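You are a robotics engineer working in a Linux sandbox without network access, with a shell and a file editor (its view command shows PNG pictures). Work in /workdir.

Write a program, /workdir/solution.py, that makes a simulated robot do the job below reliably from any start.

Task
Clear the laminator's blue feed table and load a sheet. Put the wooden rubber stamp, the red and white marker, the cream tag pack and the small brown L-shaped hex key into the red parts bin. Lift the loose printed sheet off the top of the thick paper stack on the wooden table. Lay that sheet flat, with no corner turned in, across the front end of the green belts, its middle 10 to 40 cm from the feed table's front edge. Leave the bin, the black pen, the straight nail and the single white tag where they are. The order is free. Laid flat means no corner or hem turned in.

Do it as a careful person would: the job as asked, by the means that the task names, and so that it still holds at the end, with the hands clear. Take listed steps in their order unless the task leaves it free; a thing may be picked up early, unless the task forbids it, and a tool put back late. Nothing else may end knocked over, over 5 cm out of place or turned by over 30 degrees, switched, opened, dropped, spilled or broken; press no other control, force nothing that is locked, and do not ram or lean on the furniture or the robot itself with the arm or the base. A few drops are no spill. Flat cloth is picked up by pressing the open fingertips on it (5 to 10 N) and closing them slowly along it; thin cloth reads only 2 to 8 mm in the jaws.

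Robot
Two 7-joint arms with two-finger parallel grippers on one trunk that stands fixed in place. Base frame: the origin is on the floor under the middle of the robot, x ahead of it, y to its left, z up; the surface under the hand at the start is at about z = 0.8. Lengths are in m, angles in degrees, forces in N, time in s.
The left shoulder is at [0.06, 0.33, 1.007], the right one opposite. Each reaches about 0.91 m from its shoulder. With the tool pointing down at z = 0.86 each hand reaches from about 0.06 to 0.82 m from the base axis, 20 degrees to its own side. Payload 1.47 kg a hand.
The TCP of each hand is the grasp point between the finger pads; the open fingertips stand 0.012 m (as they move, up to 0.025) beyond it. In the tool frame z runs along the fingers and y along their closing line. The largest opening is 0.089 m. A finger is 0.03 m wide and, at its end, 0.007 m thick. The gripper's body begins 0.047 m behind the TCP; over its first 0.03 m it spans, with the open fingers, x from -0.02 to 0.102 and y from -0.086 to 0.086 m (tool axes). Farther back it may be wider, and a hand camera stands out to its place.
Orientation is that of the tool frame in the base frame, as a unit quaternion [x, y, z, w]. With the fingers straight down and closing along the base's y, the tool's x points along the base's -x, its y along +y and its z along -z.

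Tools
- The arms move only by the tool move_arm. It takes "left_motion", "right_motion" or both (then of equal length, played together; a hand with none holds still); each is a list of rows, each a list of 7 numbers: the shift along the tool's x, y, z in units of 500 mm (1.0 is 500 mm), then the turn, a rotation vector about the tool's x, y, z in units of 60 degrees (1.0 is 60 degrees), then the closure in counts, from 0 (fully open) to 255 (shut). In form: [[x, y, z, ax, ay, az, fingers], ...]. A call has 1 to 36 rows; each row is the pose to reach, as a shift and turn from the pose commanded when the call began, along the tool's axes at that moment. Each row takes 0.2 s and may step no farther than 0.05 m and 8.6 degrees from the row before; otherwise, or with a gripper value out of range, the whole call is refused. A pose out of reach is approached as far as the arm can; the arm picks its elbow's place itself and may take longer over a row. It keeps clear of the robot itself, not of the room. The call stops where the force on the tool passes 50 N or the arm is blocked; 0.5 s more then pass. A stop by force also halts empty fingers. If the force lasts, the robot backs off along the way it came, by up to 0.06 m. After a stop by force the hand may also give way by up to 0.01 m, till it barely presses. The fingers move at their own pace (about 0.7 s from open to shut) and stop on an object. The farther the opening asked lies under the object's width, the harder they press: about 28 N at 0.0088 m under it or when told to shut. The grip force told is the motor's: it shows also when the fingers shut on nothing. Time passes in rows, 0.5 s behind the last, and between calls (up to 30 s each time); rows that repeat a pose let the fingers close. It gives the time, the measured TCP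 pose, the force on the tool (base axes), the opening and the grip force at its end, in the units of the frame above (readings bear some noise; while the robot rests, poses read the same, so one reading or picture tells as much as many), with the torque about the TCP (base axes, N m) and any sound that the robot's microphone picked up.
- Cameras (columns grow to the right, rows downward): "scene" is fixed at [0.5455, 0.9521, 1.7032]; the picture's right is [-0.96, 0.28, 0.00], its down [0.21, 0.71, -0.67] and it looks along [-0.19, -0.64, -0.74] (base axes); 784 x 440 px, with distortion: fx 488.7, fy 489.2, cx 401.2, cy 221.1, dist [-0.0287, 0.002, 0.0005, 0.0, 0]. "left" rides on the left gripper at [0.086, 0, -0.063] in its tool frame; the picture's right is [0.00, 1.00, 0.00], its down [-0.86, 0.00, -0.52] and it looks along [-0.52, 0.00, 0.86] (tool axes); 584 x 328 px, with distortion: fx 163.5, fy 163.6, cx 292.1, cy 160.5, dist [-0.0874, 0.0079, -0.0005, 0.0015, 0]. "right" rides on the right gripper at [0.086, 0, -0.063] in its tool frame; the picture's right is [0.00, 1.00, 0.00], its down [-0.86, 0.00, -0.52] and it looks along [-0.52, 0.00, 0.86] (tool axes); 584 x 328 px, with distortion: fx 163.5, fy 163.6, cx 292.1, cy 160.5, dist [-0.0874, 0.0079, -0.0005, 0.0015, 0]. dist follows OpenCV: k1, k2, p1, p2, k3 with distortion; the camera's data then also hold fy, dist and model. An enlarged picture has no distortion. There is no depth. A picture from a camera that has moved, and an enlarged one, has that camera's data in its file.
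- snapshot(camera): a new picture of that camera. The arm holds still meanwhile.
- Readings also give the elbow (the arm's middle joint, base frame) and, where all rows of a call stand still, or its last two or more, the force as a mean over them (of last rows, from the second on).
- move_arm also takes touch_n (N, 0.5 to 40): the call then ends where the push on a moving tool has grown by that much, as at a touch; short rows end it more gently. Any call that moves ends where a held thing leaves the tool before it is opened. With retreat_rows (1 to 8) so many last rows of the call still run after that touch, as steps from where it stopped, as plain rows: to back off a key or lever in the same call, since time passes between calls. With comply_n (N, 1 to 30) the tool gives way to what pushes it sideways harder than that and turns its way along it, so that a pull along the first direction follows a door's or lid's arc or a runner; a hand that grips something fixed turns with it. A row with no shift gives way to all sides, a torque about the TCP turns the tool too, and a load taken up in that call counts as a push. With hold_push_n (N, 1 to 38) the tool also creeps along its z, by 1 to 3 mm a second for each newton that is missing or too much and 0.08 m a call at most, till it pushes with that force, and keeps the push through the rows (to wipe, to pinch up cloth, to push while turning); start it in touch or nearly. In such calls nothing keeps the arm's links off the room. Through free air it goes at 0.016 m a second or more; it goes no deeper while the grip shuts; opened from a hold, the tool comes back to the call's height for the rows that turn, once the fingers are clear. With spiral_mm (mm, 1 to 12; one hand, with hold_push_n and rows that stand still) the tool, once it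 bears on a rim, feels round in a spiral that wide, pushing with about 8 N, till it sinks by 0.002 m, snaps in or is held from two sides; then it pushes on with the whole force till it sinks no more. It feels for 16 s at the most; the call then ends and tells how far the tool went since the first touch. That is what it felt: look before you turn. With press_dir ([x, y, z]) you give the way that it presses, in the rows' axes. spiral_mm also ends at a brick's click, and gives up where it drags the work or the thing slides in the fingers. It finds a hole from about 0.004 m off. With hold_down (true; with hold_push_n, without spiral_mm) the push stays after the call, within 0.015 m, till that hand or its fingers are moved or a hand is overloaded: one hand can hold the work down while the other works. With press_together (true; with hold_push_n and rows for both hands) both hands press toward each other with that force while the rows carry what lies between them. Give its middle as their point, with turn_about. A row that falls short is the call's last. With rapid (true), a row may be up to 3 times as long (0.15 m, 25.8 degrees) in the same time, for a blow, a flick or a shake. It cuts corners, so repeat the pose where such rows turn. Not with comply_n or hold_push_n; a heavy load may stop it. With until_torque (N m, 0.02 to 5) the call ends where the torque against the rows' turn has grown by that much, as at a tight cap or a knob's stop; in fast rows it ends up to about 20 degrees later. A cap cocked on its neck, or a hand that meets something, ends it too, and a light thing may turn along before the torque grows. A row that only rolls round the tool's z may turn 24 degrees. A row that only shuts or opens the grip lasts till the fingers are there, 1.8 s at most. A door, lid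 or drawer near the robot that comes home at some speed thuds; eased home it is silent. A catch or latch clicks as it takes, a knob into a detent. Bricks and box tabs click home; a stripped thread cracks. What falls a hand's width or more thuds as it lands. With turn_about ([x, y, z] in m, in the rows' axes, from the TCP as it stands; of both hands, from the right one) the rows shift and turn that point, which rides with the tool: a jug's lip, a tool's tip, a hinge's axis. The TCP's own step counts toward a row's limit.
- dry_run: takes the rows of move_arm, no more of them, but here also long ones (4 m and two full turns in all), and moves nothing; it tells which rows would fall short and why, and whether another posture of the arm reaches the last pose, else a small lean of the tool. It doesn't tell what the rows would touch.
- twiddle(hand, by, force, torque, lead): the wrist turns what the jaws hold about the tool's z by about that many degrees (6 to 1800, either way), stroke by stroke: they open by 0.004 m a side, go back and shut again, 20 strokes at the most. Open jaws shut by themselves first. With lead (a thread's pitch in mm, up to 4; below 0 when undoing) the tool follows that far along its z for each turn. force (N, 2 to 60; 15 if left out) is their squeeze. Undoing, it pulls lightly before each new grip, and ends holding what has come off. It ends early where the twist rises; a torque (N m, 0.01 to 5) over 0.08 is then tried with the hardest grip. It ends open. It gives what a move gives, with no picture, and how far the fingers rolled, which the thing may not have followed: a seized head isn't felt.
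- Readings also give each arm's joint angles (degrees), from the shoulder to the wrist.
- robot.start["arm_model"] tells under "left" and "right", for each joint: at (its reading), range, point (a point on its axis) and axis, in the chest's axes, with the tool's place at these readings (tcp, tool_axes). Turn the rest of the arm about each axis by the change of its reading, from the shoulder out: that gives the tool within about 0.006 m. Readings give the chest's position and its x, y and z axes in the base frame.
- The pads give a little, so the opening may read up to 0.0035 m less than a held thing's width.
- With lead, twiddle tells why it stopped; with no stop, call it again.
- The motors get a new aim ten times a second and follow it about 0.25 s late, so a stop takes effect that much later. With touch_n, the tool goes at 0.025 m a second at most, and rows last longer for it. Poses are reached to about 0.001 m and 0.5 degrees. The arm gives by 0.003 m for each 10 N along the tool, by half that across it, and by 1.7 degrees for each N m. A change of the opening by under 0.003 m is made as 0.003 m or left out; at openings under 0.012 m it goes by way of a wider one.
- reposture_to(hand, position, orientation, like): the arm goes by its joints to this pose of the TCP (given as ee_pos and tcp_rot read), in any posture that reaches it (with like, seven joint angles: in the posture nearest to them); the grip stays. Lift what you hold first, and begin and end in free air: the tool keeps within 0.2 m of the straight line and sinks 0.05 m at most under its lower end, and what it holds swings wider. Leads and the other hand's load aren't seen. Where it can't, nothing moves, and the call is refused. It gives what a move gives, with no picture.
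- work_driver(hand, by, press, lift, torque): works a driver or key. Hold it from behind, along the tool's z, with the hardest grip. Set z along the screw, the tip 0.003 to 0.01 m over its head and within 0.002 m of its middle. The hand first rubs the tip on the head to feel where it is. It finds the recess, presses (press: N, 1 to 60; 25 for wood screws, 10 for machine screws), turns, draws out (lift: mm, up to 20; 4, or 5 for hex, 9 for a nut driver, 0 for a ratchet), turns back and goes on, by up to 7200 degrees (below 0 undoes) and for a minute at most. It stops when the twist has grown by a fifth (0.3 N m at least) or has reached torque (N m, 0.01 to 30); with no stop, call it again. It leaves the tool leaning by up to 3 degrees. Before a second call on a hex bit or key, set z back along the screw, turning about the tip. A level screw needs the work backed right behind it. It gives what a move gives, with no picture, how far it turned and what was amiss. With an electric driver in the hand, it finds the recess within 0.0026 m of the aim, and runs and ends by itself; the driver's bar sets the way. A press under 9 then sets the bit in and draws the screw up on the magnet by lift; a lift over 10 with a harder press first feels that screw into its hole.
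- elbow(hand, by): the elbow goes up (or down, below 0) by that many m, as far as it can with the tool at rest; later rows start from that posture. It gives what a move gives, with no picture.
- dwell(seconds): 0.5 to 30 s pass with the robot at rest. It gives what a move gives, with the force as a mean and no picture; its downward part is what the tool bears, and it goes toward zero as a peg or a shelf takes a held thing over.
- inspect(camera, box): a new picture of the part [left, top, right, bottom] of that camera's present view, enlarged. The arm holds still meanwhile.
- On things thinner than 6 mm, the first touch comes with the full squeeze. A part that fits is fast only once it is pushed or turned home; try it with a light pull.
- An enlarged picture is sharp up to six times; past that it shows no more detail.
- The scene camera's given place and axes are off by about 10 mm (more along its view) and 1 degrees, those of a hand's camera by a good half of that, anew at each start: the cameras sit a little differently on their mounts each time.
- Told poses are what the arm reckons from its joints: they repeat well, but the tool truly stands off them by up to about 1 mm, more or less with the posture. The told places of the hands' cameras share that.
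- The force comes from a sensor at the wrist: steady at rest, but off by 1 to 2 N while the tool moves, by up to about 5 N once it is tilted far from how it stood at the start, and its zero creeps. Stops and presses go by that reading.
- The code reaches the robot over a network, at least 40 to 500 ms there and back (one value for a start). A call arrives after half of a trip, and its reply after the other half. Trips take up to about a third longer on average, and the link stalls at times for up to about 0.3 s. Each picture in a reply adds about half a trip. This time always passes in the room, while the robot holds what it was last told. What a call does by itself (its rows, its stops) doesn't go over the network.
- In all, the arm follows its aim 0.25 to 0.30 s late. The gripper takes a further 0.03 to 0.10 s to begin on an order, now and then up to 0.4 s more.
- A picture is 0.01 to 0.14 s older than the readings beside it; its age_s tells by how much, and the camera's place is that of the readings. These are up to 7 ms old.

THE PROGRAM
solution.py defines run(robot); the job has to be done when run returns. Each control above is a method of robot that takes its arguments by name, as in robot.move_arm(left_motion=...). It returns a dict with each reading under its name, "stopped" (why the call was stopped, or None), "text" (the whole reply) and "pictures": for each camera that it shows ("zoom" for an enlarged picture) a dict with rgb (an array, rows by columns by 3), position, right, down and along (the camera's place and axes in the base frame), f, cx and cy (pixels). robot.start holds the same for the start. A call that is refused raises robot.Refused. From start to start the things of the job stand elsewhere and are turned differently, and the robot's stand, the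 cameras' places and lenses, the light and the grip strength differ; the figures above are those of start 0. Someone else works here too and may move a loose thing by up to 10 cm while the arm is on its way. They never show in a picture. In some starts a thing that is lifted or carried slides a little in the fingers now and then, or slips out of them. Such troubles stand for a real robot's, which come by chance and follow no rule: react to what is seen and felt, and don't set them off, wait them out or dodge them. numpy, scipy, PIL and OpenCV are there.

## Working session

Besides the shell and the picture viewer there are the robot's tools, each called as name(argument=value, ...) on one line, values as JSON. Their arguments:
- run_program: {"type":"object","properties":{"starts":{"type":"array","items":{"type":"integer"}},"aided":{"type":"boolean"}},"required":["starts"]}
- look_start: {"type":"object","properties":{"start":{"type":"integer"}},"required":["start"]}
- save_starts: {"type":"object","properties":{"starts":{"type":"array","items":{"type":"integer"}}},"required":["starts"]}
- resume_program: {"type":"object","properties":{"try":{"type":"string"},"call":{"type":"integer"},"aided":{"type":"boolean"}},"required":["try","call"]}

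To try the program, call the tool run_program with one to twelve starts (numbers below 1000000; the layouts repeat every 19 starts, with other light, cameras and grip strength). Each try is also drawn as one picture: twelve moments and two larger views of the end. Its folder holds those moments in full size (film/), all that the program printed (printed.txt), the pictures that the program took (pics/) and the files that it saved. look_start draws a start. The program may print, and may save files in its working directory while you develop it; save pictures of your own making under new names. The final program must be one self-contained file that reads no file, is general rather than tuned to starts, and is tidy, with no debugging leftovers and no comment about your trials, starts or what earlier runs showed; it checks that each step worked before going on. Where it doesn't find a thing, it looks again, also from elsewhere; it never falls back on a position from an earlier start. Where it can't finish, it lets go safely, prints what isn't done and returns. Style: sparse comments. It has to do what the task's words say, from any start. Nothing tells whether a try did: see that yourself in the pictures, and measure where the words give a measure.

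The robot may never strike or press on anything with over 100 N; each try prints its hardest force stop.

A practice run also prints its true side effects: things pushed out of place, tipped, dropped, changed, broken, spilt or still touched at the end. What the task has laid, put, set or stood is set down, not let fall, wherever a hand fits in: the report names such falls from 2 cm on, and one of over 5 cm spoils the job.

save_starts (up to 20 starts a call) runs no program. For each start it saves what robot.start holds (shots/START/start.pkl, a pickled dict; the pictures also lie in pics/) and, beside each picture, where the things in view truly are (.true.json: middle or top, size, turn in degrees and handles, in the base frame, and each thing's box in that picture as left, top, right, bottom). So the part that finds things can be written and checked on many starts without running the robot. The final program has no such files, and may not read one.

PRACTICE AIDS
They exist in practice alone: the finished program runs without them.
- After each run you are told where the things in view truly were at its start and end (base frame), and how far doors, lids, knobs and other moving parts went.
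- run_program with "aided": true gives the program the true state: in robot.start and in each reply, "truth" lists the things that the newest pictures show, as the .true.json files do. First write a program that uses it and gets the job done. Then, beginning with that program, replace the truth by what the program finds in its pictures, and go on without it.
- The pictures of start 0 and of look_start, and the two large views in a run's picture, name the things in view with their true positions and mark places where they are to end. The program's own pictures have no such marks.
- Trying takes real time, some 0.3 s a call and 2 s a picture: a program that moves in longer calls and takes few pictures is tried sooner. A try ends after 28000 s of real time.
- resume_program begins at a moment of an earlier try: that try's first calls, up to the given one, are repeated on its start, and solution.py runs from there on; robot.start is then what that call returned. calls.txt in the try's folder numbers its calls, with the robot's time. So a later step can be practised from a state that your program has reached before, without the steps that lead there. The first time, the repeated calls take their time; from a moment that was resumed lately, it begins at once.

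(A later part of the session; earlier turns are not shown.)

```bash
cd /workdir && sed -n 320,680p solution.py
```

```text
    view.classes["wood"] = labelled(view.classes["wood"], r > 1.13) & ~red
    smooth = cv2.GaussianBlur(b, (0, 0), 1.3)
    bare = np.median(smooth[view.classes["white"]]).clip(0.985, 1.02) if view.classes["white"].any() else 1.0
    view.classes["ivory"] = (view.classes["cream"] | view.classes["white"]) & (smooth < bare - 0.03)
    view.votes = {name: np.where(view.hidden, 0, np.where(shown, 1, -1)).astype(np.int8)
                  for name, shown in view.classes.items()}
    view.votes["wood"][red] = 0
    return view


def blobs(mask, least):
    """Pixel lists (column, row) of a mask's patches, the largest first."""
    count, labels, stats, _ = cv2.connectedComponentsWithStats(mask.astype(np.uint8), connectivity=4)
    order = [i for i in np.argsort(-stats[:, 4]) if i and stats[i, 4] >= least]
    return [np.argwhere(labels == i)[:, ::-1] for i in order[:6]]


# ---------------------------------------------------------------- feed table and camera mount

BELTS = np.array([-0.222, -0.09, 0.0, 0.1075, 0.209])       # from the middle of the feed table


def blue(top):
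    return (top[..., 2] > 1.7 * top[..., 0]) & (top[..., 2] > 1.2 * top[..., 1]) & (top[..., 2] > 40)


def rough_table(view):
    """Front edge (x) and middle (y) of the feed table from the front bar of its blue frame, or None."""
    xs, ys = np.arange(0.0, 0.7, 0.005), np.arange(-0.8, 1.0, 0.005)
    bars = blobs(ndi.binary_opening(blue(view.overhead(view.rgb, xs, ys, TABLE)), np.ones((2, 25))), 250)
    if not bars:
        return None
    y, x = ys[bars[0][:, 0]], xs[bars[0][:, 1]]
    return (np.percentile(x, 10), (y.min() + y.max()) / 2) if 0.7 < np.ptp(y) < 0.9 else None


def front_edge(views, front, middle):
    xs, ys = front + np.arange(-0.08, 0.08, 0.001), middle + np.arange(-0.15, 0.15, 0.005)
    bars = [blue(view.overhead(view.rgb, xs, ys, TABLE)) for view in views]
    edges = np.concatenate([xs[bar.argmax(0)][bar.sum(0) > 12] for bar in bars])
    return np.median(edges) if len(edges) else front


def table_white(views, front, middle):
    xs, ys = front + np.arange(0.1, 0.45, 0.004), middle + np.arange(-0.3, 0.25, 0.004)
    top = np.concatenate([view.overhead(view.rgb, xs, ys, TABLE).reshape(-1, 3) for view in views])
    top = top[(top.max(1) < 245) & (top.min(1) > 0.7 * top.max(1)) & (top.min(1) > 20)]
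    top = top[top[:, 1] > 0.6 * np.percentile(top[:, 1], 80)]
    return np.median(top / top[:, 1:2], 0).astype(np.float32)


def belt_points(view, white, front, middle):
    """Rays (camera axes) to points on the belts' centre lines, and the points' y."""
    xs, ys = front + np.arange(0.12, 0.7, 0.008), middle + np.arange(-0.33, 0.33, 0.001)
    shown = view.rgb / white * ~view.cover(view.hand, 0.06)[..., None]
    top = ndi.gaussian_filter1d(view.overhead(shown, xs, ys, TABLE), 1.2, axis=1)
    belts = (top[..., 0] < 0.96 * top[..., 1]) & (top[..., 0] < 0.6 * ndi.grey_closing(top[..., 0], (1, 65)))
    points = []
    for x, row, belt in zip(xs, top, belts):
        for span, in ndi.find_objects(ndi.label(belt)[0]):
            if not 36 < span.stop - span.start < 58 or span.start < 16 or span.stop > len(ys) - 17:
                continue
            dark, edges = np.median(row[span, 0]), []
            for end, way in ((span.start, -1), (span.stop - 1, 1)):
                index = end + way * np.arange(-6, 15)
                bare, light = row[index[-4:]].mean(0), row[index, 0]
                half = (bare[0] + dark) / 2
                k = np.argmax(light > half)
                if k and bare.min() > 0.86 * bare.max() and bare[0] > 1.7 * dark:
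                    edges.append(index[k - 1] + way * (half - light[k - 1]) / (light[k] - light[k - 1]))
            if len(edges) == 2:
                points.append([x, ys[0] + 0.001 * np.mean(edges), TABLE])
    points = np.reshape(points, (-1, 3))
    return (points - view.p) @ view.R, points[:, 1]


def calibrate(views, white, front, middle):
    """The camera mount that makes the belts straight and the same in all views, and the belts' middle."""
    rays, ys = zip(*[belt_points(view, white, front, middle) for view in views])
    order = np.sort(np.concatenate(ys))
    counts = np.searchsorted(order, order + 0.012) - np.searchsorted(order, order - 0.012)
    lines = []
    for y in order[np.argsort(-counts)][:np.count_nonzero(counts > 20)]:
        if all(abs(y - other) > 0.06 for other in lines):
            lines.append(y)
    if len(lines) < 3:
        raise Trouble("the belts are not clear enough to check the camera against")
    nearest = [np.abs(y[:, None] - lines).argmin(1) for y in ys]

    def misfit(a):
        errors = [a[:3] / 0.006, a[3:6] / 0.01, a[6:7] / 0.05]
        for view, d, k in zip(views, rays, nearest):
            view.correct(a[:6])
            d = d @ view.R.T
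            points = view.p + d * (TABLE - view.p[2]) / d[:, 2:]
            noise = 0.0005 + 0.5 * np.linalg.norm(points - view.p, axis=1) / view.focal[0]
            errors.append((points[:, 1] - a[7:][k] - a[6] * (points[:, 0] - front - 0.3)) / noise)
        return np.concatenate(errors)

    a = least_squares(misfit, np.r_[np.zeros(7), lines], loss="soft_l1", f_scale=0.5, x_scale=0.001).x
    misfit(a)
    middles = a[7:, None] - BELTS
    return a[:6], np.median(middles[np.arange(len(lines)), abs(middles - middle).argmin(1)])


# ---------------------------------------------------------------- things

@dataclass(eq=False)
class Shape:
    """A thing in one way of lying; its x runs along it and its z starts at its foot."""
    name: str
    parts: dict                     # convex pieces by colour
    bulk: list                      # boxes that hold it, as (x range, y range, top)
    anchor: tuple = (0, 0, 0)       # middle of the main patch of its first colour
    grip: tuple = (0, 0)            # width between the jaws, and height of the gripped place
    along: tuple = (0, 0)           # stretch of its x where it may be gripped
    pitch: tuple = (-12, 35)
    round: bool = False
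    slack: tuple = (0, 0, 0, 0, 0, 0)   # by piece: allowance for print and glare that hide its colour
    berth: float = -0.07            # place along the bin that is kept for it

    @property
    def thin(self):
        return self.bulk[0][2] < 0.005

    def pieces(self, pose):
        return [(colour, placed(piece, pose)) for colour, group in self.parts.items() for piece in group]

    def boxes(self, pose):
        return [placed(block(x, y, (0, top)), pose) for x, y, top in self.bulk]

    def foot(self, spacing=0.012):
        (x0, x1), (y0, y1), _ = self.bulk[0]
        edge = path(*[(x, y, 0) for x, y in ((x0, y0), (x1, y0), (x1, y1), (x0, y1), (x0, y0))], spacing=spacing)
        return np.vstack([edge, line((x0, 0, 0), (x1, 0, 0), spacing)])


def bin_shell():
    def slab(x, y, top):
        points = block(x, y, (0.0, top))
        points[:, :2] *= np.where(points[:, 2:] > 0, [0.94 + 0.06 * top / 0.126, 1], [0.94, 0.96])
        return points
    w, front, back = 0.075, -0.118, 0.115
    sides = [slab((s * w, s * (w - thick)), (front, end), 0.125)
             for s in (-1, 1) for thick, end in ((0.003, back), (0.011, front + 0.003))]
    return sides + [slab((-w, w), (back - 0.003, back), 0.125), slab((-w, w), (front, back - 0.003), 0.065)]


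def tipped(pieces, R):
    """The stamp's pieces when it is turned about its knob and the knob lies on the table."""
    return [(piece - [0, 0, 0.062]) @ R.T + [0, 0, 0.0157] for piece in pieces]


def hex_key(side):
    """The key with its short leg to the left (1), to the right (-1) or up (0)."""
    legs = [line((-0.027, 0, 0), end, 0.002) for end in ((0.027, 0, 0), (-0.027, 0.019 * side, 0))]
    across = min(0.021 * side, -0.003), max(0.021 * side, 0.003)
    return Shape("hex key", {"brown": legs}, [((-0.03, 0.029), across, 0.003)], pitch=(0, 0), berth=0.06)


STAMP_PARTS = [block((-0.031, 0.031), (-0.0155, 0.0155), (0.002, 0.02)), rod((0, 0, 0.02), (0, 0, 0.05), 0.007),
               ball(np.array([0, 0, 0.062]), 0.0157)]
BIN = Shape("bin", {"red": bin_shell()}, [((-0.075, 0.075), (-0.118, 0.118), 0.126)], (0, 0, 0.08))
STAMP = Shape("stamp", {"wood": STAMP_PARTS},
              [((-0.031, 0.031), (-0.016, 0.016), 0.021), ((-0.015, 0.015), (-0.015, 0.015), 0.078)],
              (0, 0, 0.033), (0.031, 0.062), round=True)
STAMP_ON_SIDE = Shape("stamp on its side", {"wood": tipped(STAMP_PARTS, turn("YZ", 90, 90))},
                      [((-0.062, 0.016), (-0.031, 0.031), 0.032)], (-0.035, 0, 0.016), (0.031, 0.0157), pitch=(-10, 10),
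                      slack=(0.55, 0, 0))
STAMP_ON_END = Shape("stamp on its end", {"wood": tipped(STAMP_PARTS, turn("Y", 108))},
                     [((-0.069, 0.016), (-0.016, 0.016), 0.064)], (-0.028, 0, 0.025), (0.031, 0.0157), pitch=(-8, 8))
PACK = Shape("tag pack", {"cream": [block((-0.046, 0.046), (-0.0195, 0.0195), (0.036,))]},
             [((-0.046, 0.046), (-0.02, 0.02), 0.036)], (0, 0, 0.036), (0.039, 0.025), (-0.028, 0.028), berth=-0.01)
PACK_ON_SIDE = Shape("tag pack on its side", {"ivory": [block((-0.046, 0.046), (-0.018, 0.018), (0.004, 0.039))]},
                     [((-0.046, 0.046), (-0.019, 0.019), 0.039)], (0, 0, 0.025), (0.036, 0.027), (-0.025, 0.025),
                     berth=-0.01)
PACK_ON_END = Shape("tag pack on its end", {"ivory": [block((-0.018, 0.018), (-0.0195, 0.0195), (0.092,))]},
                    [((-0.019, 0.019), (-0.02, 0.02), 0.092)], (0, 0, 0.092), (0.038, 0.078), pitch=(-12, 25))
MARKER = Shape("marker", {"red": [rod((0.02, 0, 0.009), (0.067, 0, 0.009), 0.009),
                                  block((-0.067, -0.061), (-0.007, 0.007), (0.013,))],
                          "white": [rod((-0.057, 0, 0.009), (0.017, 0, 0.009), 0.008)]},
               [((-0.068, 0.068), (-0.01, 0.01), 0.018)], (0.044, 0, 0.009), (0.017, 0.009), (-0.025, 0.002), (-12, 30),
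               slack=(0.55, 0.55, 0.55), berth=0.06)
KEYS = {side: hex_key(side) for side in (1, -1, 0)}


def agreement(views, shape, pose):
    """Weighted sum of the votes under a shape's outline."""
    pieces, total = shape.pieces(pose), 0.0
    for view in views:
        for colour in shape.parts:
            window, mask = view.outline([piece for own, piece in pieces if own == colour])
            total += int(view.votes[colour][window][mask].sum()) * {"white": 0.2, "ivory": 0.4}.get(colour, 1.0)
    return total


def likeness(views, shape, pose):
    """Mean vote under the worst-fitting piece of a shape; -1 if most of it is out of view."""
    means, seen = [], []
    for (colour, piece), slack in zip(shape.pieces(pose), shape.slack):
        parts = [view.outline([piece]) for view in views]
        votes = np.concatenate([view.votes[colour][window][mask] for view, (window, mask) in zip(views, parts)])
        seen.append(np.count_nonzero(votes) > 25)
        means += [votes.sum() / np.count_nonzero(votes) + slack] if seen[-1] else []
    return min(means) if np.mean(seen) > 0.6 else -1.0


def refine(views, shape, pose, reach=0.008):
    """Climbs to the pose of best agreement."""
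    pose = np.array(pose, float)
    spin = np.degrees(1 / max(np.abs(np.vstack(pieces)[:, :2]).max() for pieces in shape.parts.values()))
    best = agreement(views, shape, pose)
    while reach > 0.0003:
        along, across = turn("Z", pose[3])[:, :2].T
        moves = [(*along, 0), (*across, 0), (0, 0, 0, spin), (*across * 0.6, spin), (*across * 0.6, -spin)]
        before = best
        for move in np.array(moves) * reach:
            for trial in (pose + move, pose - move):
                score = agreement(views, shape, trial)
                if score > best:
                    best, pose = score, trial
                    break
        if best == before:
            reach /= 2
    return pose, best


def find_shape(views, shape, allowed):
    """Best pose of a shape whose middle passes the test `allowed`, and its agreement; or None."""
    spots, found = [], []
    for view in views:
        for pixels in blobs(ndi.binary_closing(view.votes[next(iter(shape.parts))] > 0, iterations=2), 80):
            spot = view.on_plane(pixels[::1 + len(pixels) // 300], TABLE + shape.anchor[2]).mean(0)
            poses = [np.r_[spot - turn("Z", a) @ shape.anchor, a] for a in np.arange(-180.0, 180, 12)]
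            poses = [pose for pose in poses if allowed(pose)]
            if not poses or any(np.linalg.norm(spot - other) < 0.008 for other in spots):
                continue
            spots.append(spot)
            scores = np.array([agreement(views, shape, pose) for pose in poses])
            peaks = np.flatnonzero((scores >= np.roll(scores, 1)) & (scores >= np.roll(scores, -1)) & (scores > 0))
            found += [refine(views, shape, poses[k]) for k in peaks[np.argsort(-scores[peaks])][:3]]
    good = [(pose, score) for pose, score in found if allowed(pose) and likeness(views, shape, pose) > 0.15]
    return max(good, key=lambda item: item[1], default=None)


def patch_pose(view, mask, shape, floor):
    """Middle and long direction of a mask's largest patch if it is broad enough for the thing; else None."""
    for pixels in blobs(ndi.binary_opening(ndi.binary_closing(mask, iterations=4)), 60)[:1]:
        points = view.on_plane(pixels, floor + shape.anchor[2])[:, :2]
        spread, axes = np.linalg.eigh(np.cov(points.T))
        if spread[0] > (0.16 * shape.grip[0]) ** 2 and spread[1] > 0.008 ** 2:
            return np.r_[points.mean(0), floor, heading(axes[:, 1])]
    return None


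def key_trace(view, xs, ys, height, others):
    """Overhead map (0 to 1) of thin lines that are browner or darker than both their sides."""
    top = np.log(view.overhead(view.balanced, xs, ys, height + 0.002) + 4)
    disc = cv2.getStructuringElement(cv2.MORPH_ELLIPSE, (9, 9))
    tint = cv2.GaussianBlur(top[..., 0] - top[..., 1], (0, 0), 0.7)
    brown = cv2.morphologyEx(tint, cv2.MORPH_TOPHAT, disc) / 0.35
    dark = cv2.morphologyEx(top[..., 0], cv2.MORPH_BLACKHAT, disc) / 0.4 * (tint > -0.05)
    free = view.overhead(~view.cover(others, 0.002) & ~view.hidden, xs, ys, height + 0.002) > 0.99
    return ((np.maximum(brown, dark) - 0.15) / 0.85).clip(0, 1) * ndi.binary_erosion(free, iterations=2)


def find_key(views, area, others, allowed, height=TABLE, least=0.3):
    """Shape and pose of the hex key, or None."""
    xs, ys = np.arange(area[0], area[2], 0.001), np.arange(area[1], area[3], 0.001)
    grid = np.stack(np.meshgrid(xs, ys, indexing="ij"), -1)
    trace = np.max([key_trace(view, xs, ys, height, others) for view in views], 0) * allowed(grid)
    spots, padded, smooth = np.argwhere(trace > 0.3), np.pad(trace, 45), cv2.GaussianBlur(trace, (0, 0), 1.0)
    long = np.c_[np.linspace(-22, 24, 13), np.zeros(13)]
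    short = np.c_[np.full(4, -27.0), np.linspace(6, 17, 4)]
    beside = np.vstack([long[2::2] + [0, 6], long[::2] - [0, 6], short[1:] + [6, 0], short - [6, 0],
                        [[35, 0], [40, 0], [-35, 0], [-27, -8], [-27, 27]]])
    pattern = np.vstack([long, short, beside])

    def score(values, side):
        first, second = values[..., :13].mean(-1), values[..., 13:17].mean(-1)
        if side == 0:
            return 0.6 * np.percentile(values[..., :13], 20, axis=-1) - 2 * values[..., 17:].mean(-1)
        return 0.5 * np.minimum(first, second) + 0.35 * first + 0.15 * second - values[..., 17:].mean(-1)

    def offsets(angle, side):
        return (pattern * [1, side or 1]) @ turn("Z", angle)[:2, :2].T

    if not len(spots):
        return None
    best = []
    for side in KEYS:
        for angle in np.arange(-180.0, 180, 4):
            index = spots[:, None] + np.round(offsets(angle, side)).astype(int) + 45
            scores = score(padded[index[..., 0], index[..., 1]], side)
            best.append((scores.max(), *spots[scores.argmax()], angle, side))
    quality, *start, side = max(best)
    if quality < least:
        return None
    a = minimize(lambda a: -score(ndi.map_coordinates(smooth, (offsets(a[2], side) + a[:2]).T, order=1), side), start,
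                 method="Nelder-Mead", options={"initial_simplex": start + np.vstack([np.zeros(3), 2 * np.eye(3)])}).x
    return KEYS[side], np.array([xs[0] + 0.001 * a[0], ys[0] + 0.001 * a[1], height, a[2]])


# ---------------------------------------------------------------- the sheet

WIDTH, LENGTH = 0.312, 0.457
SHEET = Shape("sheet", {"cream": [block((-0.218, 0.218), (-0.142, 0.142), (0.001,))]},
              [((-LENGTH / 2, LENGTH / 2), (-WIDTH / 2, WIDTH / 2), 0.001)])


def sheet_edge(view, front, middle):
    """Middle of the near edge of the sheet on the stack and the heading of its length, or None."""
    xs, ys, guess = front + np.arange(-0.15, 0.6, 0.002), middle + np.arange(0.2, 1.0, 0.002), TABLE + 0.24
    light = view.overhead(view.balanced[..., :2].mean(-1), xs, ys, guess)
    paper = ndi.binary_fill_holes(ndi.binary_closing(light > 0.85 * np.percentile(light, 90), iterations=2))
    for pixels in blobs(ndi.binary_opening(paper, iterations=8), 24000)[:1]:
        corners = cv2.boxPoints(cv2.minAreaRect(pixels))[:, ::-1] * 0.002 + [xs[0], ys[0]]
        near, far = corners[np.argsort(corners[:, 1])].reshape(2, 2, 2).mean(1)
        pose = np.r_[near, guess, heading(far - near)]
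        half = np.linalg.norm(np.diff(corners[np.argsort(corners[:, 1])[:2]], axis=0)) / 2
        across, along = np.linspace(-0.8, 0.8, 30) * half, np.linspace(0.02, 0.28, 42)
        rims = [rim(view, placed(np.c_[u + 0 * v, v + 0 * u, 0 * u * v], pose), turn("Z", pose[3] + out)[:, 0])
                for u, v, out in ((0, across, 180), (along, half, 90), (along, -half, -90))]
        if min(map(len, rims)) < 8:
            return None
        end, left, right = rims
        angle = pose[3] - np.degrees(np.arctan(theilslopes(*((end - pose[:3]) @ turn("Z", pose[3]))[:, :2].T)[0]))
        end, left, right = (np.median(points @ turn("Z", angle), 0) for points in rims)
        scale = WIDTH / (left[1] - right[1])
        if 0.8 < scale < 1.25:
            seeming = turn("Z", angle) @ [end[0], (left[1] + right[1]) / 2, guess]
            return np.r_[view.p + scale * (seeming - view.p), angle]
    return None


def rim(view, points, outward):
    """Where the light falls most steeply on the way out past each point."""
    shifts = np.arange(-0.025, 0.025, 0.0005)
    lines = points[:, None] + shifts[:, None] * outward
    uv = view.project(lines).astype(np.float32)
    light, seen = (cv2.remap(image.astype(np.float32), uv[..., 0], uv[..., 1], cv2.INTER_LINEAR)
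                   for image in (view.balanced[..., 1], ~view.hidden))
    steepest = ndi.gaussian_filter1d(light, 2, axis=1, order=1).argmin(1)
    return lines[np.arange(len(points)), steepest][seen.min(1) > 0.99]


# ---------------------------------------------------------------- planning

AJAR = 0.008
BIN_FLOOR, BIN_RIM = TABLE + 0.004, TABLE + 0.126
BIN_WALLS = [((s * x, s * 0.4), (-0.118, 0.4), top) for s in (-1, 1) for x, top in ((0.068, 0.04), (0.07, 0.126))]
BIN_WALLS += [((s * 0.062, s * 0.4), (-0.118, -0.11), 0.126) for s in (-1, 1)]
BIN_WALLS += [((-0.4, 0.4), (0.099, 0.4), 0.126), ((-0.4, 0.4), (-0.4, -0.108), 0.065)]


def clearance(points, obstacles, most=0.05):
    """Least distance of each set of points from boxes that stand on the table, given as (bulk, pose)."""
    least = np.full(len(points), most, np.float32)
    x, y, z = np.ascontiguousarray(np.moveaxis(points, -1, 0), np.float32)
    for bulk, pose in obstacles:
        px, py, pz, c, s = np.float32([*pose[:3], np.cos(np.radians(pose[3])), np.sin(np.radians(pose[3]))])
```

```bash
cd /workdir && sed -n 680,1000p solution.py
```

```text
        px, py, pz, c, s = np.float32([*pose[:3], np.cos(np.radians(pose[3])), np.sin(np.radians(pose[3]))])
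        u, v = (x - px) * c + (y - py) * s, (y - py) * c - (x - px) * s
        for xs, ys, top in bulk:
            du, dv = (abs(w - (a + b) / 2) - abs(b - a) / 2 for w, (a, b) in ((u, xs), (v, ys)))
            least = np.minimum(least, np.maximum(np.maximum(du, dv), z - (pz + top)).min(1))
    return least


def reach_left(p, R, side="left"):
    """What is left of the arm's reach and of the wrist's roll at tool poses, the lesser, as a length."""
    along = R[..., 2]
    wrist = p - 0.247 * along - SHOULDER[side]
    ahead = (wrist * along).sum(-1)
    stretch = np.hypot(ahead, np.linalg.norm(wrist - ahead[..., None] * along, axis=-1) - 0.076)
    roll = abs(wrap(heading(R[..., 0]) - heading(p - SHOULDER[side])))
    return np.minimum(0.646 - stretch, (150 - roll) * 0.001)


def carry(points, p, R):
    return p[:, None] + points @ R.transpose(0, 2, 1)


@dataclass
class Grip:
    """The opening on a thing and before it is taken, and the TCP and tool axes in the thing's frame."""
    width: float
    gape: float
    point: np.ndarray = None
    axes: np.ndarray = None
    way: np.ndarray = None          # for a weak grip: the way along the table to a better place

    def on(self, pose):
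        return placed(self.point, pose), turn("Z", pose[3]) @ self.axes

    def room(self, pose, obstacles):
        p, R = self.on(pose)
        return clearance(carry(np.vstack(hand_parts(self.gape)), p[None], R[None]), obstacles)[0]


@dataclass
class Plan:
    """How a thing is gripped, and where the hand lets it go in the bin."""
    shape: Shape
    grip: Grip
    room: float                     # round the hand as it takes the thing
    release: tuple
    lift: float                     # height above the release at which all is clear of the rim
    drop: float                     # height of the release above the floor
    rest: np.ndarray                # the thing's pose in the bin


def grips(shape, spin, pitch, along):
    width, height = shape.grip
    R = facing(spin if shape.round else 180 * np.round(spin / 180), pitch)
    room = height - 0.0015 - 0.016 * abs(np.sin(np.radians(pitch)))
    depth = np.minimum(0.012, room / np.cos(np.radians(pitch)))
    return np.c_[along, 0 * along, height + 0 * along] + R[..., 2] * (depth - fingertip(width))[:, None], R


def key_grips(shape, pose, around, middle, allowed):
    """The best grip of each kind on the key, the best first. Only the one over its bend is firm enough to carry it."""
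    def on_belt(points):
        return 0.023 - abs(placed(points, pose)[:, 1:2] - middle - BELTS).min(1)

    legs, short_leg, options = np.vstack(shape.parts["brown"]), shape.parts["brown"][1], {}
    for spin in range(-180, 180, 10):
        R, crosswise = facing(spin), abs(wrap(spin, 180)) > 45
        along, across = (legs @ R[:, :2]).T
        for shift in np.arange(along.min() - 0.005, along.max() + 0.006, 0.003):
            off = along - shift
            low, high = across[abs(off) < 0.019].min(), across[abs(off) < 0.019].max()
            touched = [(abs(off) < 0.013) & (abs(across - side) < 0.002) for side in (low, high)]
            if not all(side.any() for side in touched):
                continue
            centre, width = R[:, :2] @ [shift, (low + high) / 2], high - low + 0.003
            grip = Grip(width, width + 0.016, centre + (fingertip(width) + 0.0015) * UP, R)
            firm = not crosswise and abs(off[-len(short_leg):]).max() < 0.011
            # A fingertip that stands on a belt passes over a leg that lies beside the belt.
            tips = block((-0.015, 0.015), np.linspace(-1, 1, 9) * (width / 2 + 0.011), (0,)) @ R.T + centre
            catch = max(-on_belt(tips).max(), min(on_belt(legs[side]).max() for side in touched),
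                        on_belt(legs.mean(0)[None])[0])
            p, S = grip.on(pose)
            room = min(grip.room(pose, around), reach_left(p, S), reach_left(p + 0.14 * UP, S), 0.006)
            worth = (room + 0.4 * np.clip(catch, -0.006, 0.005) + 0.01 * (firm and min(room, catch) > 0.002)
                     - 0.00005 * abs(wrap(spin, 90)) - 0.06 * max(abs(off[side].mean()) for side in touched)
                     - 0.000003 * abs(wrap(pose[3] + spin + 20)))
            if firm or room > 0.001:
                options.setdefault((firm, crosswise, width > 0.04), []).append((worth, grip))
    kinds = []
    for (firm, *_), group in options.items():
        worth, grip = max(group, key=lambda option: option[0])
        grip.way = None if firm else way_onto_belt(shape, pose, grip, around, middle, allowed)
        kinds += [(worth, grip)] if firm or grip.way is not None else []
    return [grip for _, grip in sorted(kinds, key=lambda option: -option[0])]


def way_onto_belt(shape, pose, grip, around, middle, allowed):
    """A short, free way along the table that brings the key's bend onto a belt in the open; or None."""
    p, R = grip.on(pose)
    foot, bend = placed(shape.foot(), pose), placed(shape.parts["brown"][1].mean(0), pose)
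    moving = np.vstack([np.vstack(hand_parts(grip.gape)) @ R.T + p, foot])
    ways = block(np.arange(-0.12, 0.121, 0.02), middle + BELTS - bend[1], (0,))
    rooms = np.array([clearance(moving + k * ways[:, None], around) for k in np.linspace(0, 1, 12)])
    free = (rooms.min(0) > np.minimum(rooms[0] - 0.001, 0.004)) & allowed(foot + ways[:, None]).all(1)
    length, open_space = np.linalg.norm(ways, axis=1), clearance(foot + ways[:, None], around, 0.08)
    free &= (length > 0.01) & (open_space > 0.04) & (reach_left(p + ways, R) > 0)
    return ways[np.argmax(free + open_space - 0.3 * length)] if free.any() else None


def plan_transfer(shape, pose, around, bin_pose, stored, grip, seed):
    """Searches place and, if it is open, grip together for the most room round the hand and the least fall."""
    parts, foot = hand_parts(grip.gape), shape.foot()
    open_hand, pads, loose_hand = np.vstack(parts), len(parts[0]) * 2, np.vstack(hand_parts(grip.width + AJAR))
    inside = [(other.bulk, at) for other, at in stored if not other.thin]
    walls = [(BIN_WALLS, bin_pose)]

    def judge(a):
        x, y, yaw, tilt, roll, drop = a[3:]
        n = len(x)
        if grip.point is None:
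            q, S = grips(shape, *a[:3])
        else:
            q, S = np.tile(grip.point, (n, 1)), np.tile(grip.axes, (n, 1, 1))
        p, R = placed(q, pose), turn("Z", pose[3]) @ S
        hand = carry(open_hand, p, R)
        picking = np.min([clearance(hand, around), hand[:, pads:, 2].min(1) - pose[2] - 0.004,
                          reach_left(p, R) + 0.003, reach_left(p + 0.14 * UP, R) + 0.003], 0)
        lying = turn("ZYX", yaw, tilt, roll)
        spot = placed(np.c_[x, y, np.full(n, BIN_FLOOR - TABLE)], bin_pose)
        p, R = spot + (lying @ q[..., None])[..., 0], lying @ S
        hand, thing = carry(loose_hand, p, R), carry(foot, spot, lying)
        raised = drop + BIN_FLOOR - np.minimum(hand[..., 2].min(1), thing[..., 2].min(1))
        p, hand, thing = p + raised[:, None] * UP, hand + raised[:, None, None] * UP, thing + raised[:, None, None] * UP
        lift = BIN_RIM + 0.02 - BIN_FLOOR - drop
        margins = np.array([picking - 0.003, clearance(hand, walls + inside), clearance(thing, walls) - 0.004,
                            np.minimum(reach_left(p, R), reach_left(p + lift[:, None] * UP, R)),
                            clearance(thing, inside) + 0.004])
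        squeeze = -margins / 0.004
        cost = (np.exp(squeeze.clip(max=1)) + 3 * (squeeze - 1).clip(0)).sum(0)
        cost += (raised / 0.03) ** 2 + (raised - 0.014).clip(0) * 40 + 1.2 * abs(y - shape.berth)
        cost += (a[1] / 110) ** 2 + 3 * abs(a[2]) + (shape.bulk[-1][2] / 0.078) ** 2 * (tilt ** 2 + roll ** 2) / 100
        return cost, (q, S, picking, p, R, lift, np.c_[spot[:, :2], np.full(n, BIN_FLOOR), yaw])

    bounds = [(-269, 269), shape.pitch, shape.along,
              (-0.05, 0.05), (-0.09, 0.08), (-200, 200), (-35, 35), (-14, 14), (0, 0.04)]
    searches = [differential_evolution(lambda a: judge(a)[0], bounds, strategy="randtobest1bin", popsize=22,
                                       maxiter=100, tol=0.005, seed=3 * seed + k, polish=False, vectorized=True,
                                       updating="deferred") for k in range(3)]
    best = min(searches, key=lambda search: search.fun).x
    q, S, room, p, R, lift, rest = (values[0] for values in judge(best[:, None])[1])
    return Plan(shape, Grip(grip.width, grip.gape, q, S, grip.way), room, (p, R), lift, best[-1], rest)


def plan_stroke(shape, pose, around, allowed):
    """Start, end and tool axes for the shut fingers to rake a thing into the open; or None."""
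    foot, parts = placed(shape.foot(), pose), hand_parts(0)
    middle, lengths = (foot.min(0) + foot.max(0)) / 2, np.array([0.06, 0.09, 0.12, 0.16, 0.2, 0.24])
    leans = np.array([(0, 0), (12, 0), (-12, 0), (24, 0), (-24, 0), (36, 0), (0, 20), (0, -20), (0, 38), (0, -38)])
    yaw, lean, aside = (a.ravel() for a in np.meshgrid(np.arange(0, 360, 15), range(len(leans)), (-0.008, 0, 0.008)))
    R = facing(yaw) @ turn("YX", *leans[lean].T)
    hand = carry(np.vstack(parts), np.zeros((len(R), 3)), R)
    gap = min(0.4 * shape.bulk[0][2], 0.012)        # pushed too low, a thing would jam at a belt's edge
    height = hand[..., 2] - hand[..., 2].min(1, keepdims=True) + gap
    blade = np.ma.masked_array(hand, np.repeat(height[..., None] > 0.9 * shape.bulk[0][2], 3, 2))
    options = []
    for ahead, across, _ in turn("Z", np.arange(0, 360, 15)).transpose(0, 2, 1):
        shifts = lengths[:, None] * ahead
        rooms = np.array([clearance(foot + k * shifts[:, None], around, 0.085) for k in np.linspace(0, 1, 7)])
        beyond = middle + shifts + 0.05 * ahead
        gains = rooms[-1] - rooms[0] - 0.1 * lengths
        gains *= (rooms.min(0) > rooms[0] - 0.003) & allowed(beyond) & (reach_left(beyond + 0.17 * UP, facing(0)) > 0)
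        if gains.max() < 0.005:
            continue
        forward, sideways = (blade * ahead).sum(-1).max(1).data, (blade * across).sum(-1)
        left, right = sideways.max(1).data, sideways.min(1).data
        back = forward + ((middle - foot) @ ahead).max() + 0.005
        start = middle + np.c_[-back, aside - (left + right) / 2, gap - hand[..., 2].min(1)] @ [ahead, across, UP]
        stroke = shifts[gains.argmax()] + 0.005 * ahead
        margin = np.min([clearance(hand + (start + k * stroke)[:, None], around) for k in np.linspace(0, 1, 4)]
                        + [clearance(hand + start[:, None], [(shape.bulk, pose)]) + 0.005,
                           height[:, 2 * len(parts[0]):].min(1) - 0.007,
                           reach_left(start, R), reach_left(start + 0.14 * UP, R), reach_left(start + stroke, R)], 0)
        worth = (gains.max() + 4 * margin.clip(max=0.007) + (left - right).clip(max=0.03) - 1.5 * abs(aside)
                 - 0.0003 * abs(leans[lean]).sum(1))
        options += [(worth[k], start[k], start[k] + stroke, R[k]) for k in np.flatnonzero(margin > 0)]
    return max(options, key=lambda option: option[0])[1:] if options else None


def fixtures(front, middle):
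    """The side guide, its clamps, and the wooden table with the stack."""
    bulk = [((0.15, 0.62), (0.246, 0.28), 0.05), ((0.2, 0.5), (0.25, 0.45), 0.075), ((-0.1, 1.0), (0.33, 1.0), 0.26)]
    return bulk, np.array([front, middle, TABLE, 0.0])


# ---------------------------------------------------------------- the workplace

THINGS = {"hex key": [KEYS[1]], "marker": [MARKER], "tag pack": [PACK, PACK_ON_SIDE, PACK_ON_END],
          "stamp": [STAMP, STAMP_ON_SIDE, STAMP_ON_END]}
# Looks at the table, in its own frame: TCP, camera side, pitch, and the patches (x range, y range) to enlarge.
LOOKS = [((0.27, -0.06, 1.12), -90, 20, [((0.05, 0.49), (-0.36, -0.12)), ((0.05, 0.49), (-0.18, 0.06))]),
         ((0.27, 0.08, 1.12), 90, 20, [((0.05, 0.49), (0.02, 0.26))])]
MORE_LOOKS = [((0.14, 0.0, 1.12), 0, 25, [((0.16, 0.58), (-0.37, 0.05)), ((0.16, 0.58), (-0.05, 0.37))]),
              ((0.42, -0.2, 1.1), -50, 30, [((0.42, 0.8), (-0.37, -0.1))]),
              ((0.45, 0.12, 1.12), 40, 30, [((0.42, 0.8), (0.1, 0.37))])]
BIN_LOOK = ((0.42, 0.0, 1.06), -10, 35)


class Workplace:
    """The robot, and what it has found out about the feed table and the bin."""

    def __init__(self, robot):
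        self.robot = robot
        self.left, self.right = Arm(robot, "left"), Arm(robot, "right")
        self.eye = Eye(self.left)
        self.front = self.middle = self.bin = None

    def at(self, x, y, z):
        return np.array([self.front + x, self.middle + y, z])

    def patch(self, x, y, z=(TABLE, TABLE + 0.02)):
        return block(x, y, z) + self.at(0, 0, 0)

    def rise(self, arm, height=1.0):
        if arm.p[2] < height:
            arm.move([*arm.p[:2], height])

    def stand(self, spot, yaw, pitch):
        """Brings the left hand to a place to look from; empty fingers open on the way."""
        self.rise(self.left)
        if self.left.width:
            self.left.width = OPEN
        pose = self.at(*spot), facing(yaw, pitch)
        if not self.left.travel(*pose):
            self.left.reposture(*pose)

    def let_go(self):
        """Sets down what the left hand may hold, opens it a little and lifts it."""
        arm = self.left
        if not arm.width and arm.read("opening") > 0.0008:
            arm.move([*arm.p[:2], TABLE + 0.025], touch_n=2)
        arm.grip(min(arm.read("opening") + 0.012, OPEN))
        self.rise(arm)

    def look(self, points=None, held=()):
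        view = self.eye.look(points)
        view.hand += held
        return colours(view, self.eye.white)

    def find_table(self):
        pictures = self.robot.start["pictures"]
        found = rough_table(View(pictures["left"])) or rough_table(View(pictures["right"]))
        self.right.move([0.3, -0.5, 1.25])
        self.left.reposture([0.42, 0.15, 1.24], facing(-90, 20))
        for y, yaw in ((0.15, -90), (0.3, -90), (0.0, -90), (0.1, 90)):
            if found is None:
                self.left.travel([0.35, y, 1.25], facing(yaw, 10))
                found = rough_table(self.eye.look())
        if found is None:
            raise Trouble("the feed table is not in sight")
        self.front, self.middle = found

        views = []
        for spot, yaw, pitch in (((0.25, 0.0, 0.99), -150, 0), LOOKS[0][:3], BIN_LOOK, ((0.15, -0.05, 1.25), 0, 20),
                                 ((0.25, -0.05, 0.98), 60, 10), LOOKS[1][:3]):
            self.stand(spot, yaw, pitch)
            views.append(self.eye.look())
        self.eye.white = table_white(views, *found)
        self.eye.mount, self.middle = calibrate(views, self.eye.white, *found)
        self.front = front_edge([views[1], views[-1]], self.front, self.middle)
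        self.bin = self.spot_bin([colours(view, self.eye.white) for view in views[1:4]])

    def spot_bin(self, views):
        found = find_shape(views, BIN, lambda pose: pose[0] > self.front + 0.2 and abs(pose[1] - self.middle) < 0.35)
        if found is None:
            raise Trouble("the parts bin is not in sight")
        return found[0]

    def measure_bin(self, held=list):
        """Measures the bin's place anew and returns the picture; `held` gives the bulk of what the hand holds."""
        self.stand(*BIN_LOOK)
        view = self.look(BIN.boxes(self.bin + [0, 0, 0.015, 0])[0], held())
        view.votes["red"][view.classes["wood"] | view.classes["cream"] | view.cover(self.contents(), 0.02)] = 0
        pose = refine([view], BIN, self.bin, 0.004)[0]
        self.bin = pose if likeness([view], BIN, pose) > 0.3 else self.spot_bin([self.look(None, held())])
        return view

    def contents(self):
        return [placed(block((-0.05, 0.05), (-0.08, 0.09), (0.0, 0.02)), self.bin)]


# ---------------------------------------------------------------- clearing the table

class Clearing:
    """Moves the four loose things into the bin with the left hand."""

    def __init__(self, place):
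        self.place, self.arm = place, place.left
        self.lying = {}             # shape and pose of what is on the table
        self.stored = {}            # the same for what is in the bin, in the bin's frame
        self.set_down = set()       # what was let go in the bin, or shows there and nowhere else
        self.failed = []            # shape and pose of each pick that failed

    def on_table(self, points, wide=False):
        x, y = points[..., 0] - self.place.front, points[..., 1] - self.place.middle
        bin_x, bin_y = np.moveaxis(abs(points[..., :2] - self.place.bin[:2]), -1, 0)
        return (x > 0.02) & (y > -0.37) & (y < (0.37 if wide else 0.245)) & ((bin_x > 0.075) | (bin_y > 0.118))

    def on_plate(self, points):
        x, y = points[..., 0] - self.place.front, points[..., 1] - self.place.middle
        return self.on_table(points) & (x > 0.096) & (y < 0.238) & (y > -0.35)

    def in_bin(self, points):
        inside = abs((points[..., :2] - self.place.bin[:2]) @ turn("Z", self.place.bin[3])[:2, :2])
        return (inside[..., 0] < 0.066) & (inside[..., 1] < 0.106)

    def bin_contents(self, besides=None):
        return [(shape, pose + self.place.bin) for name, (shape, pose) in self.stored.items() if name != besides]

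    def neighbours(self, name):
        return [(shape.bulk, pose) for other, (shape, pose) in self.lying.items() if other != name and not shape.thin]
```

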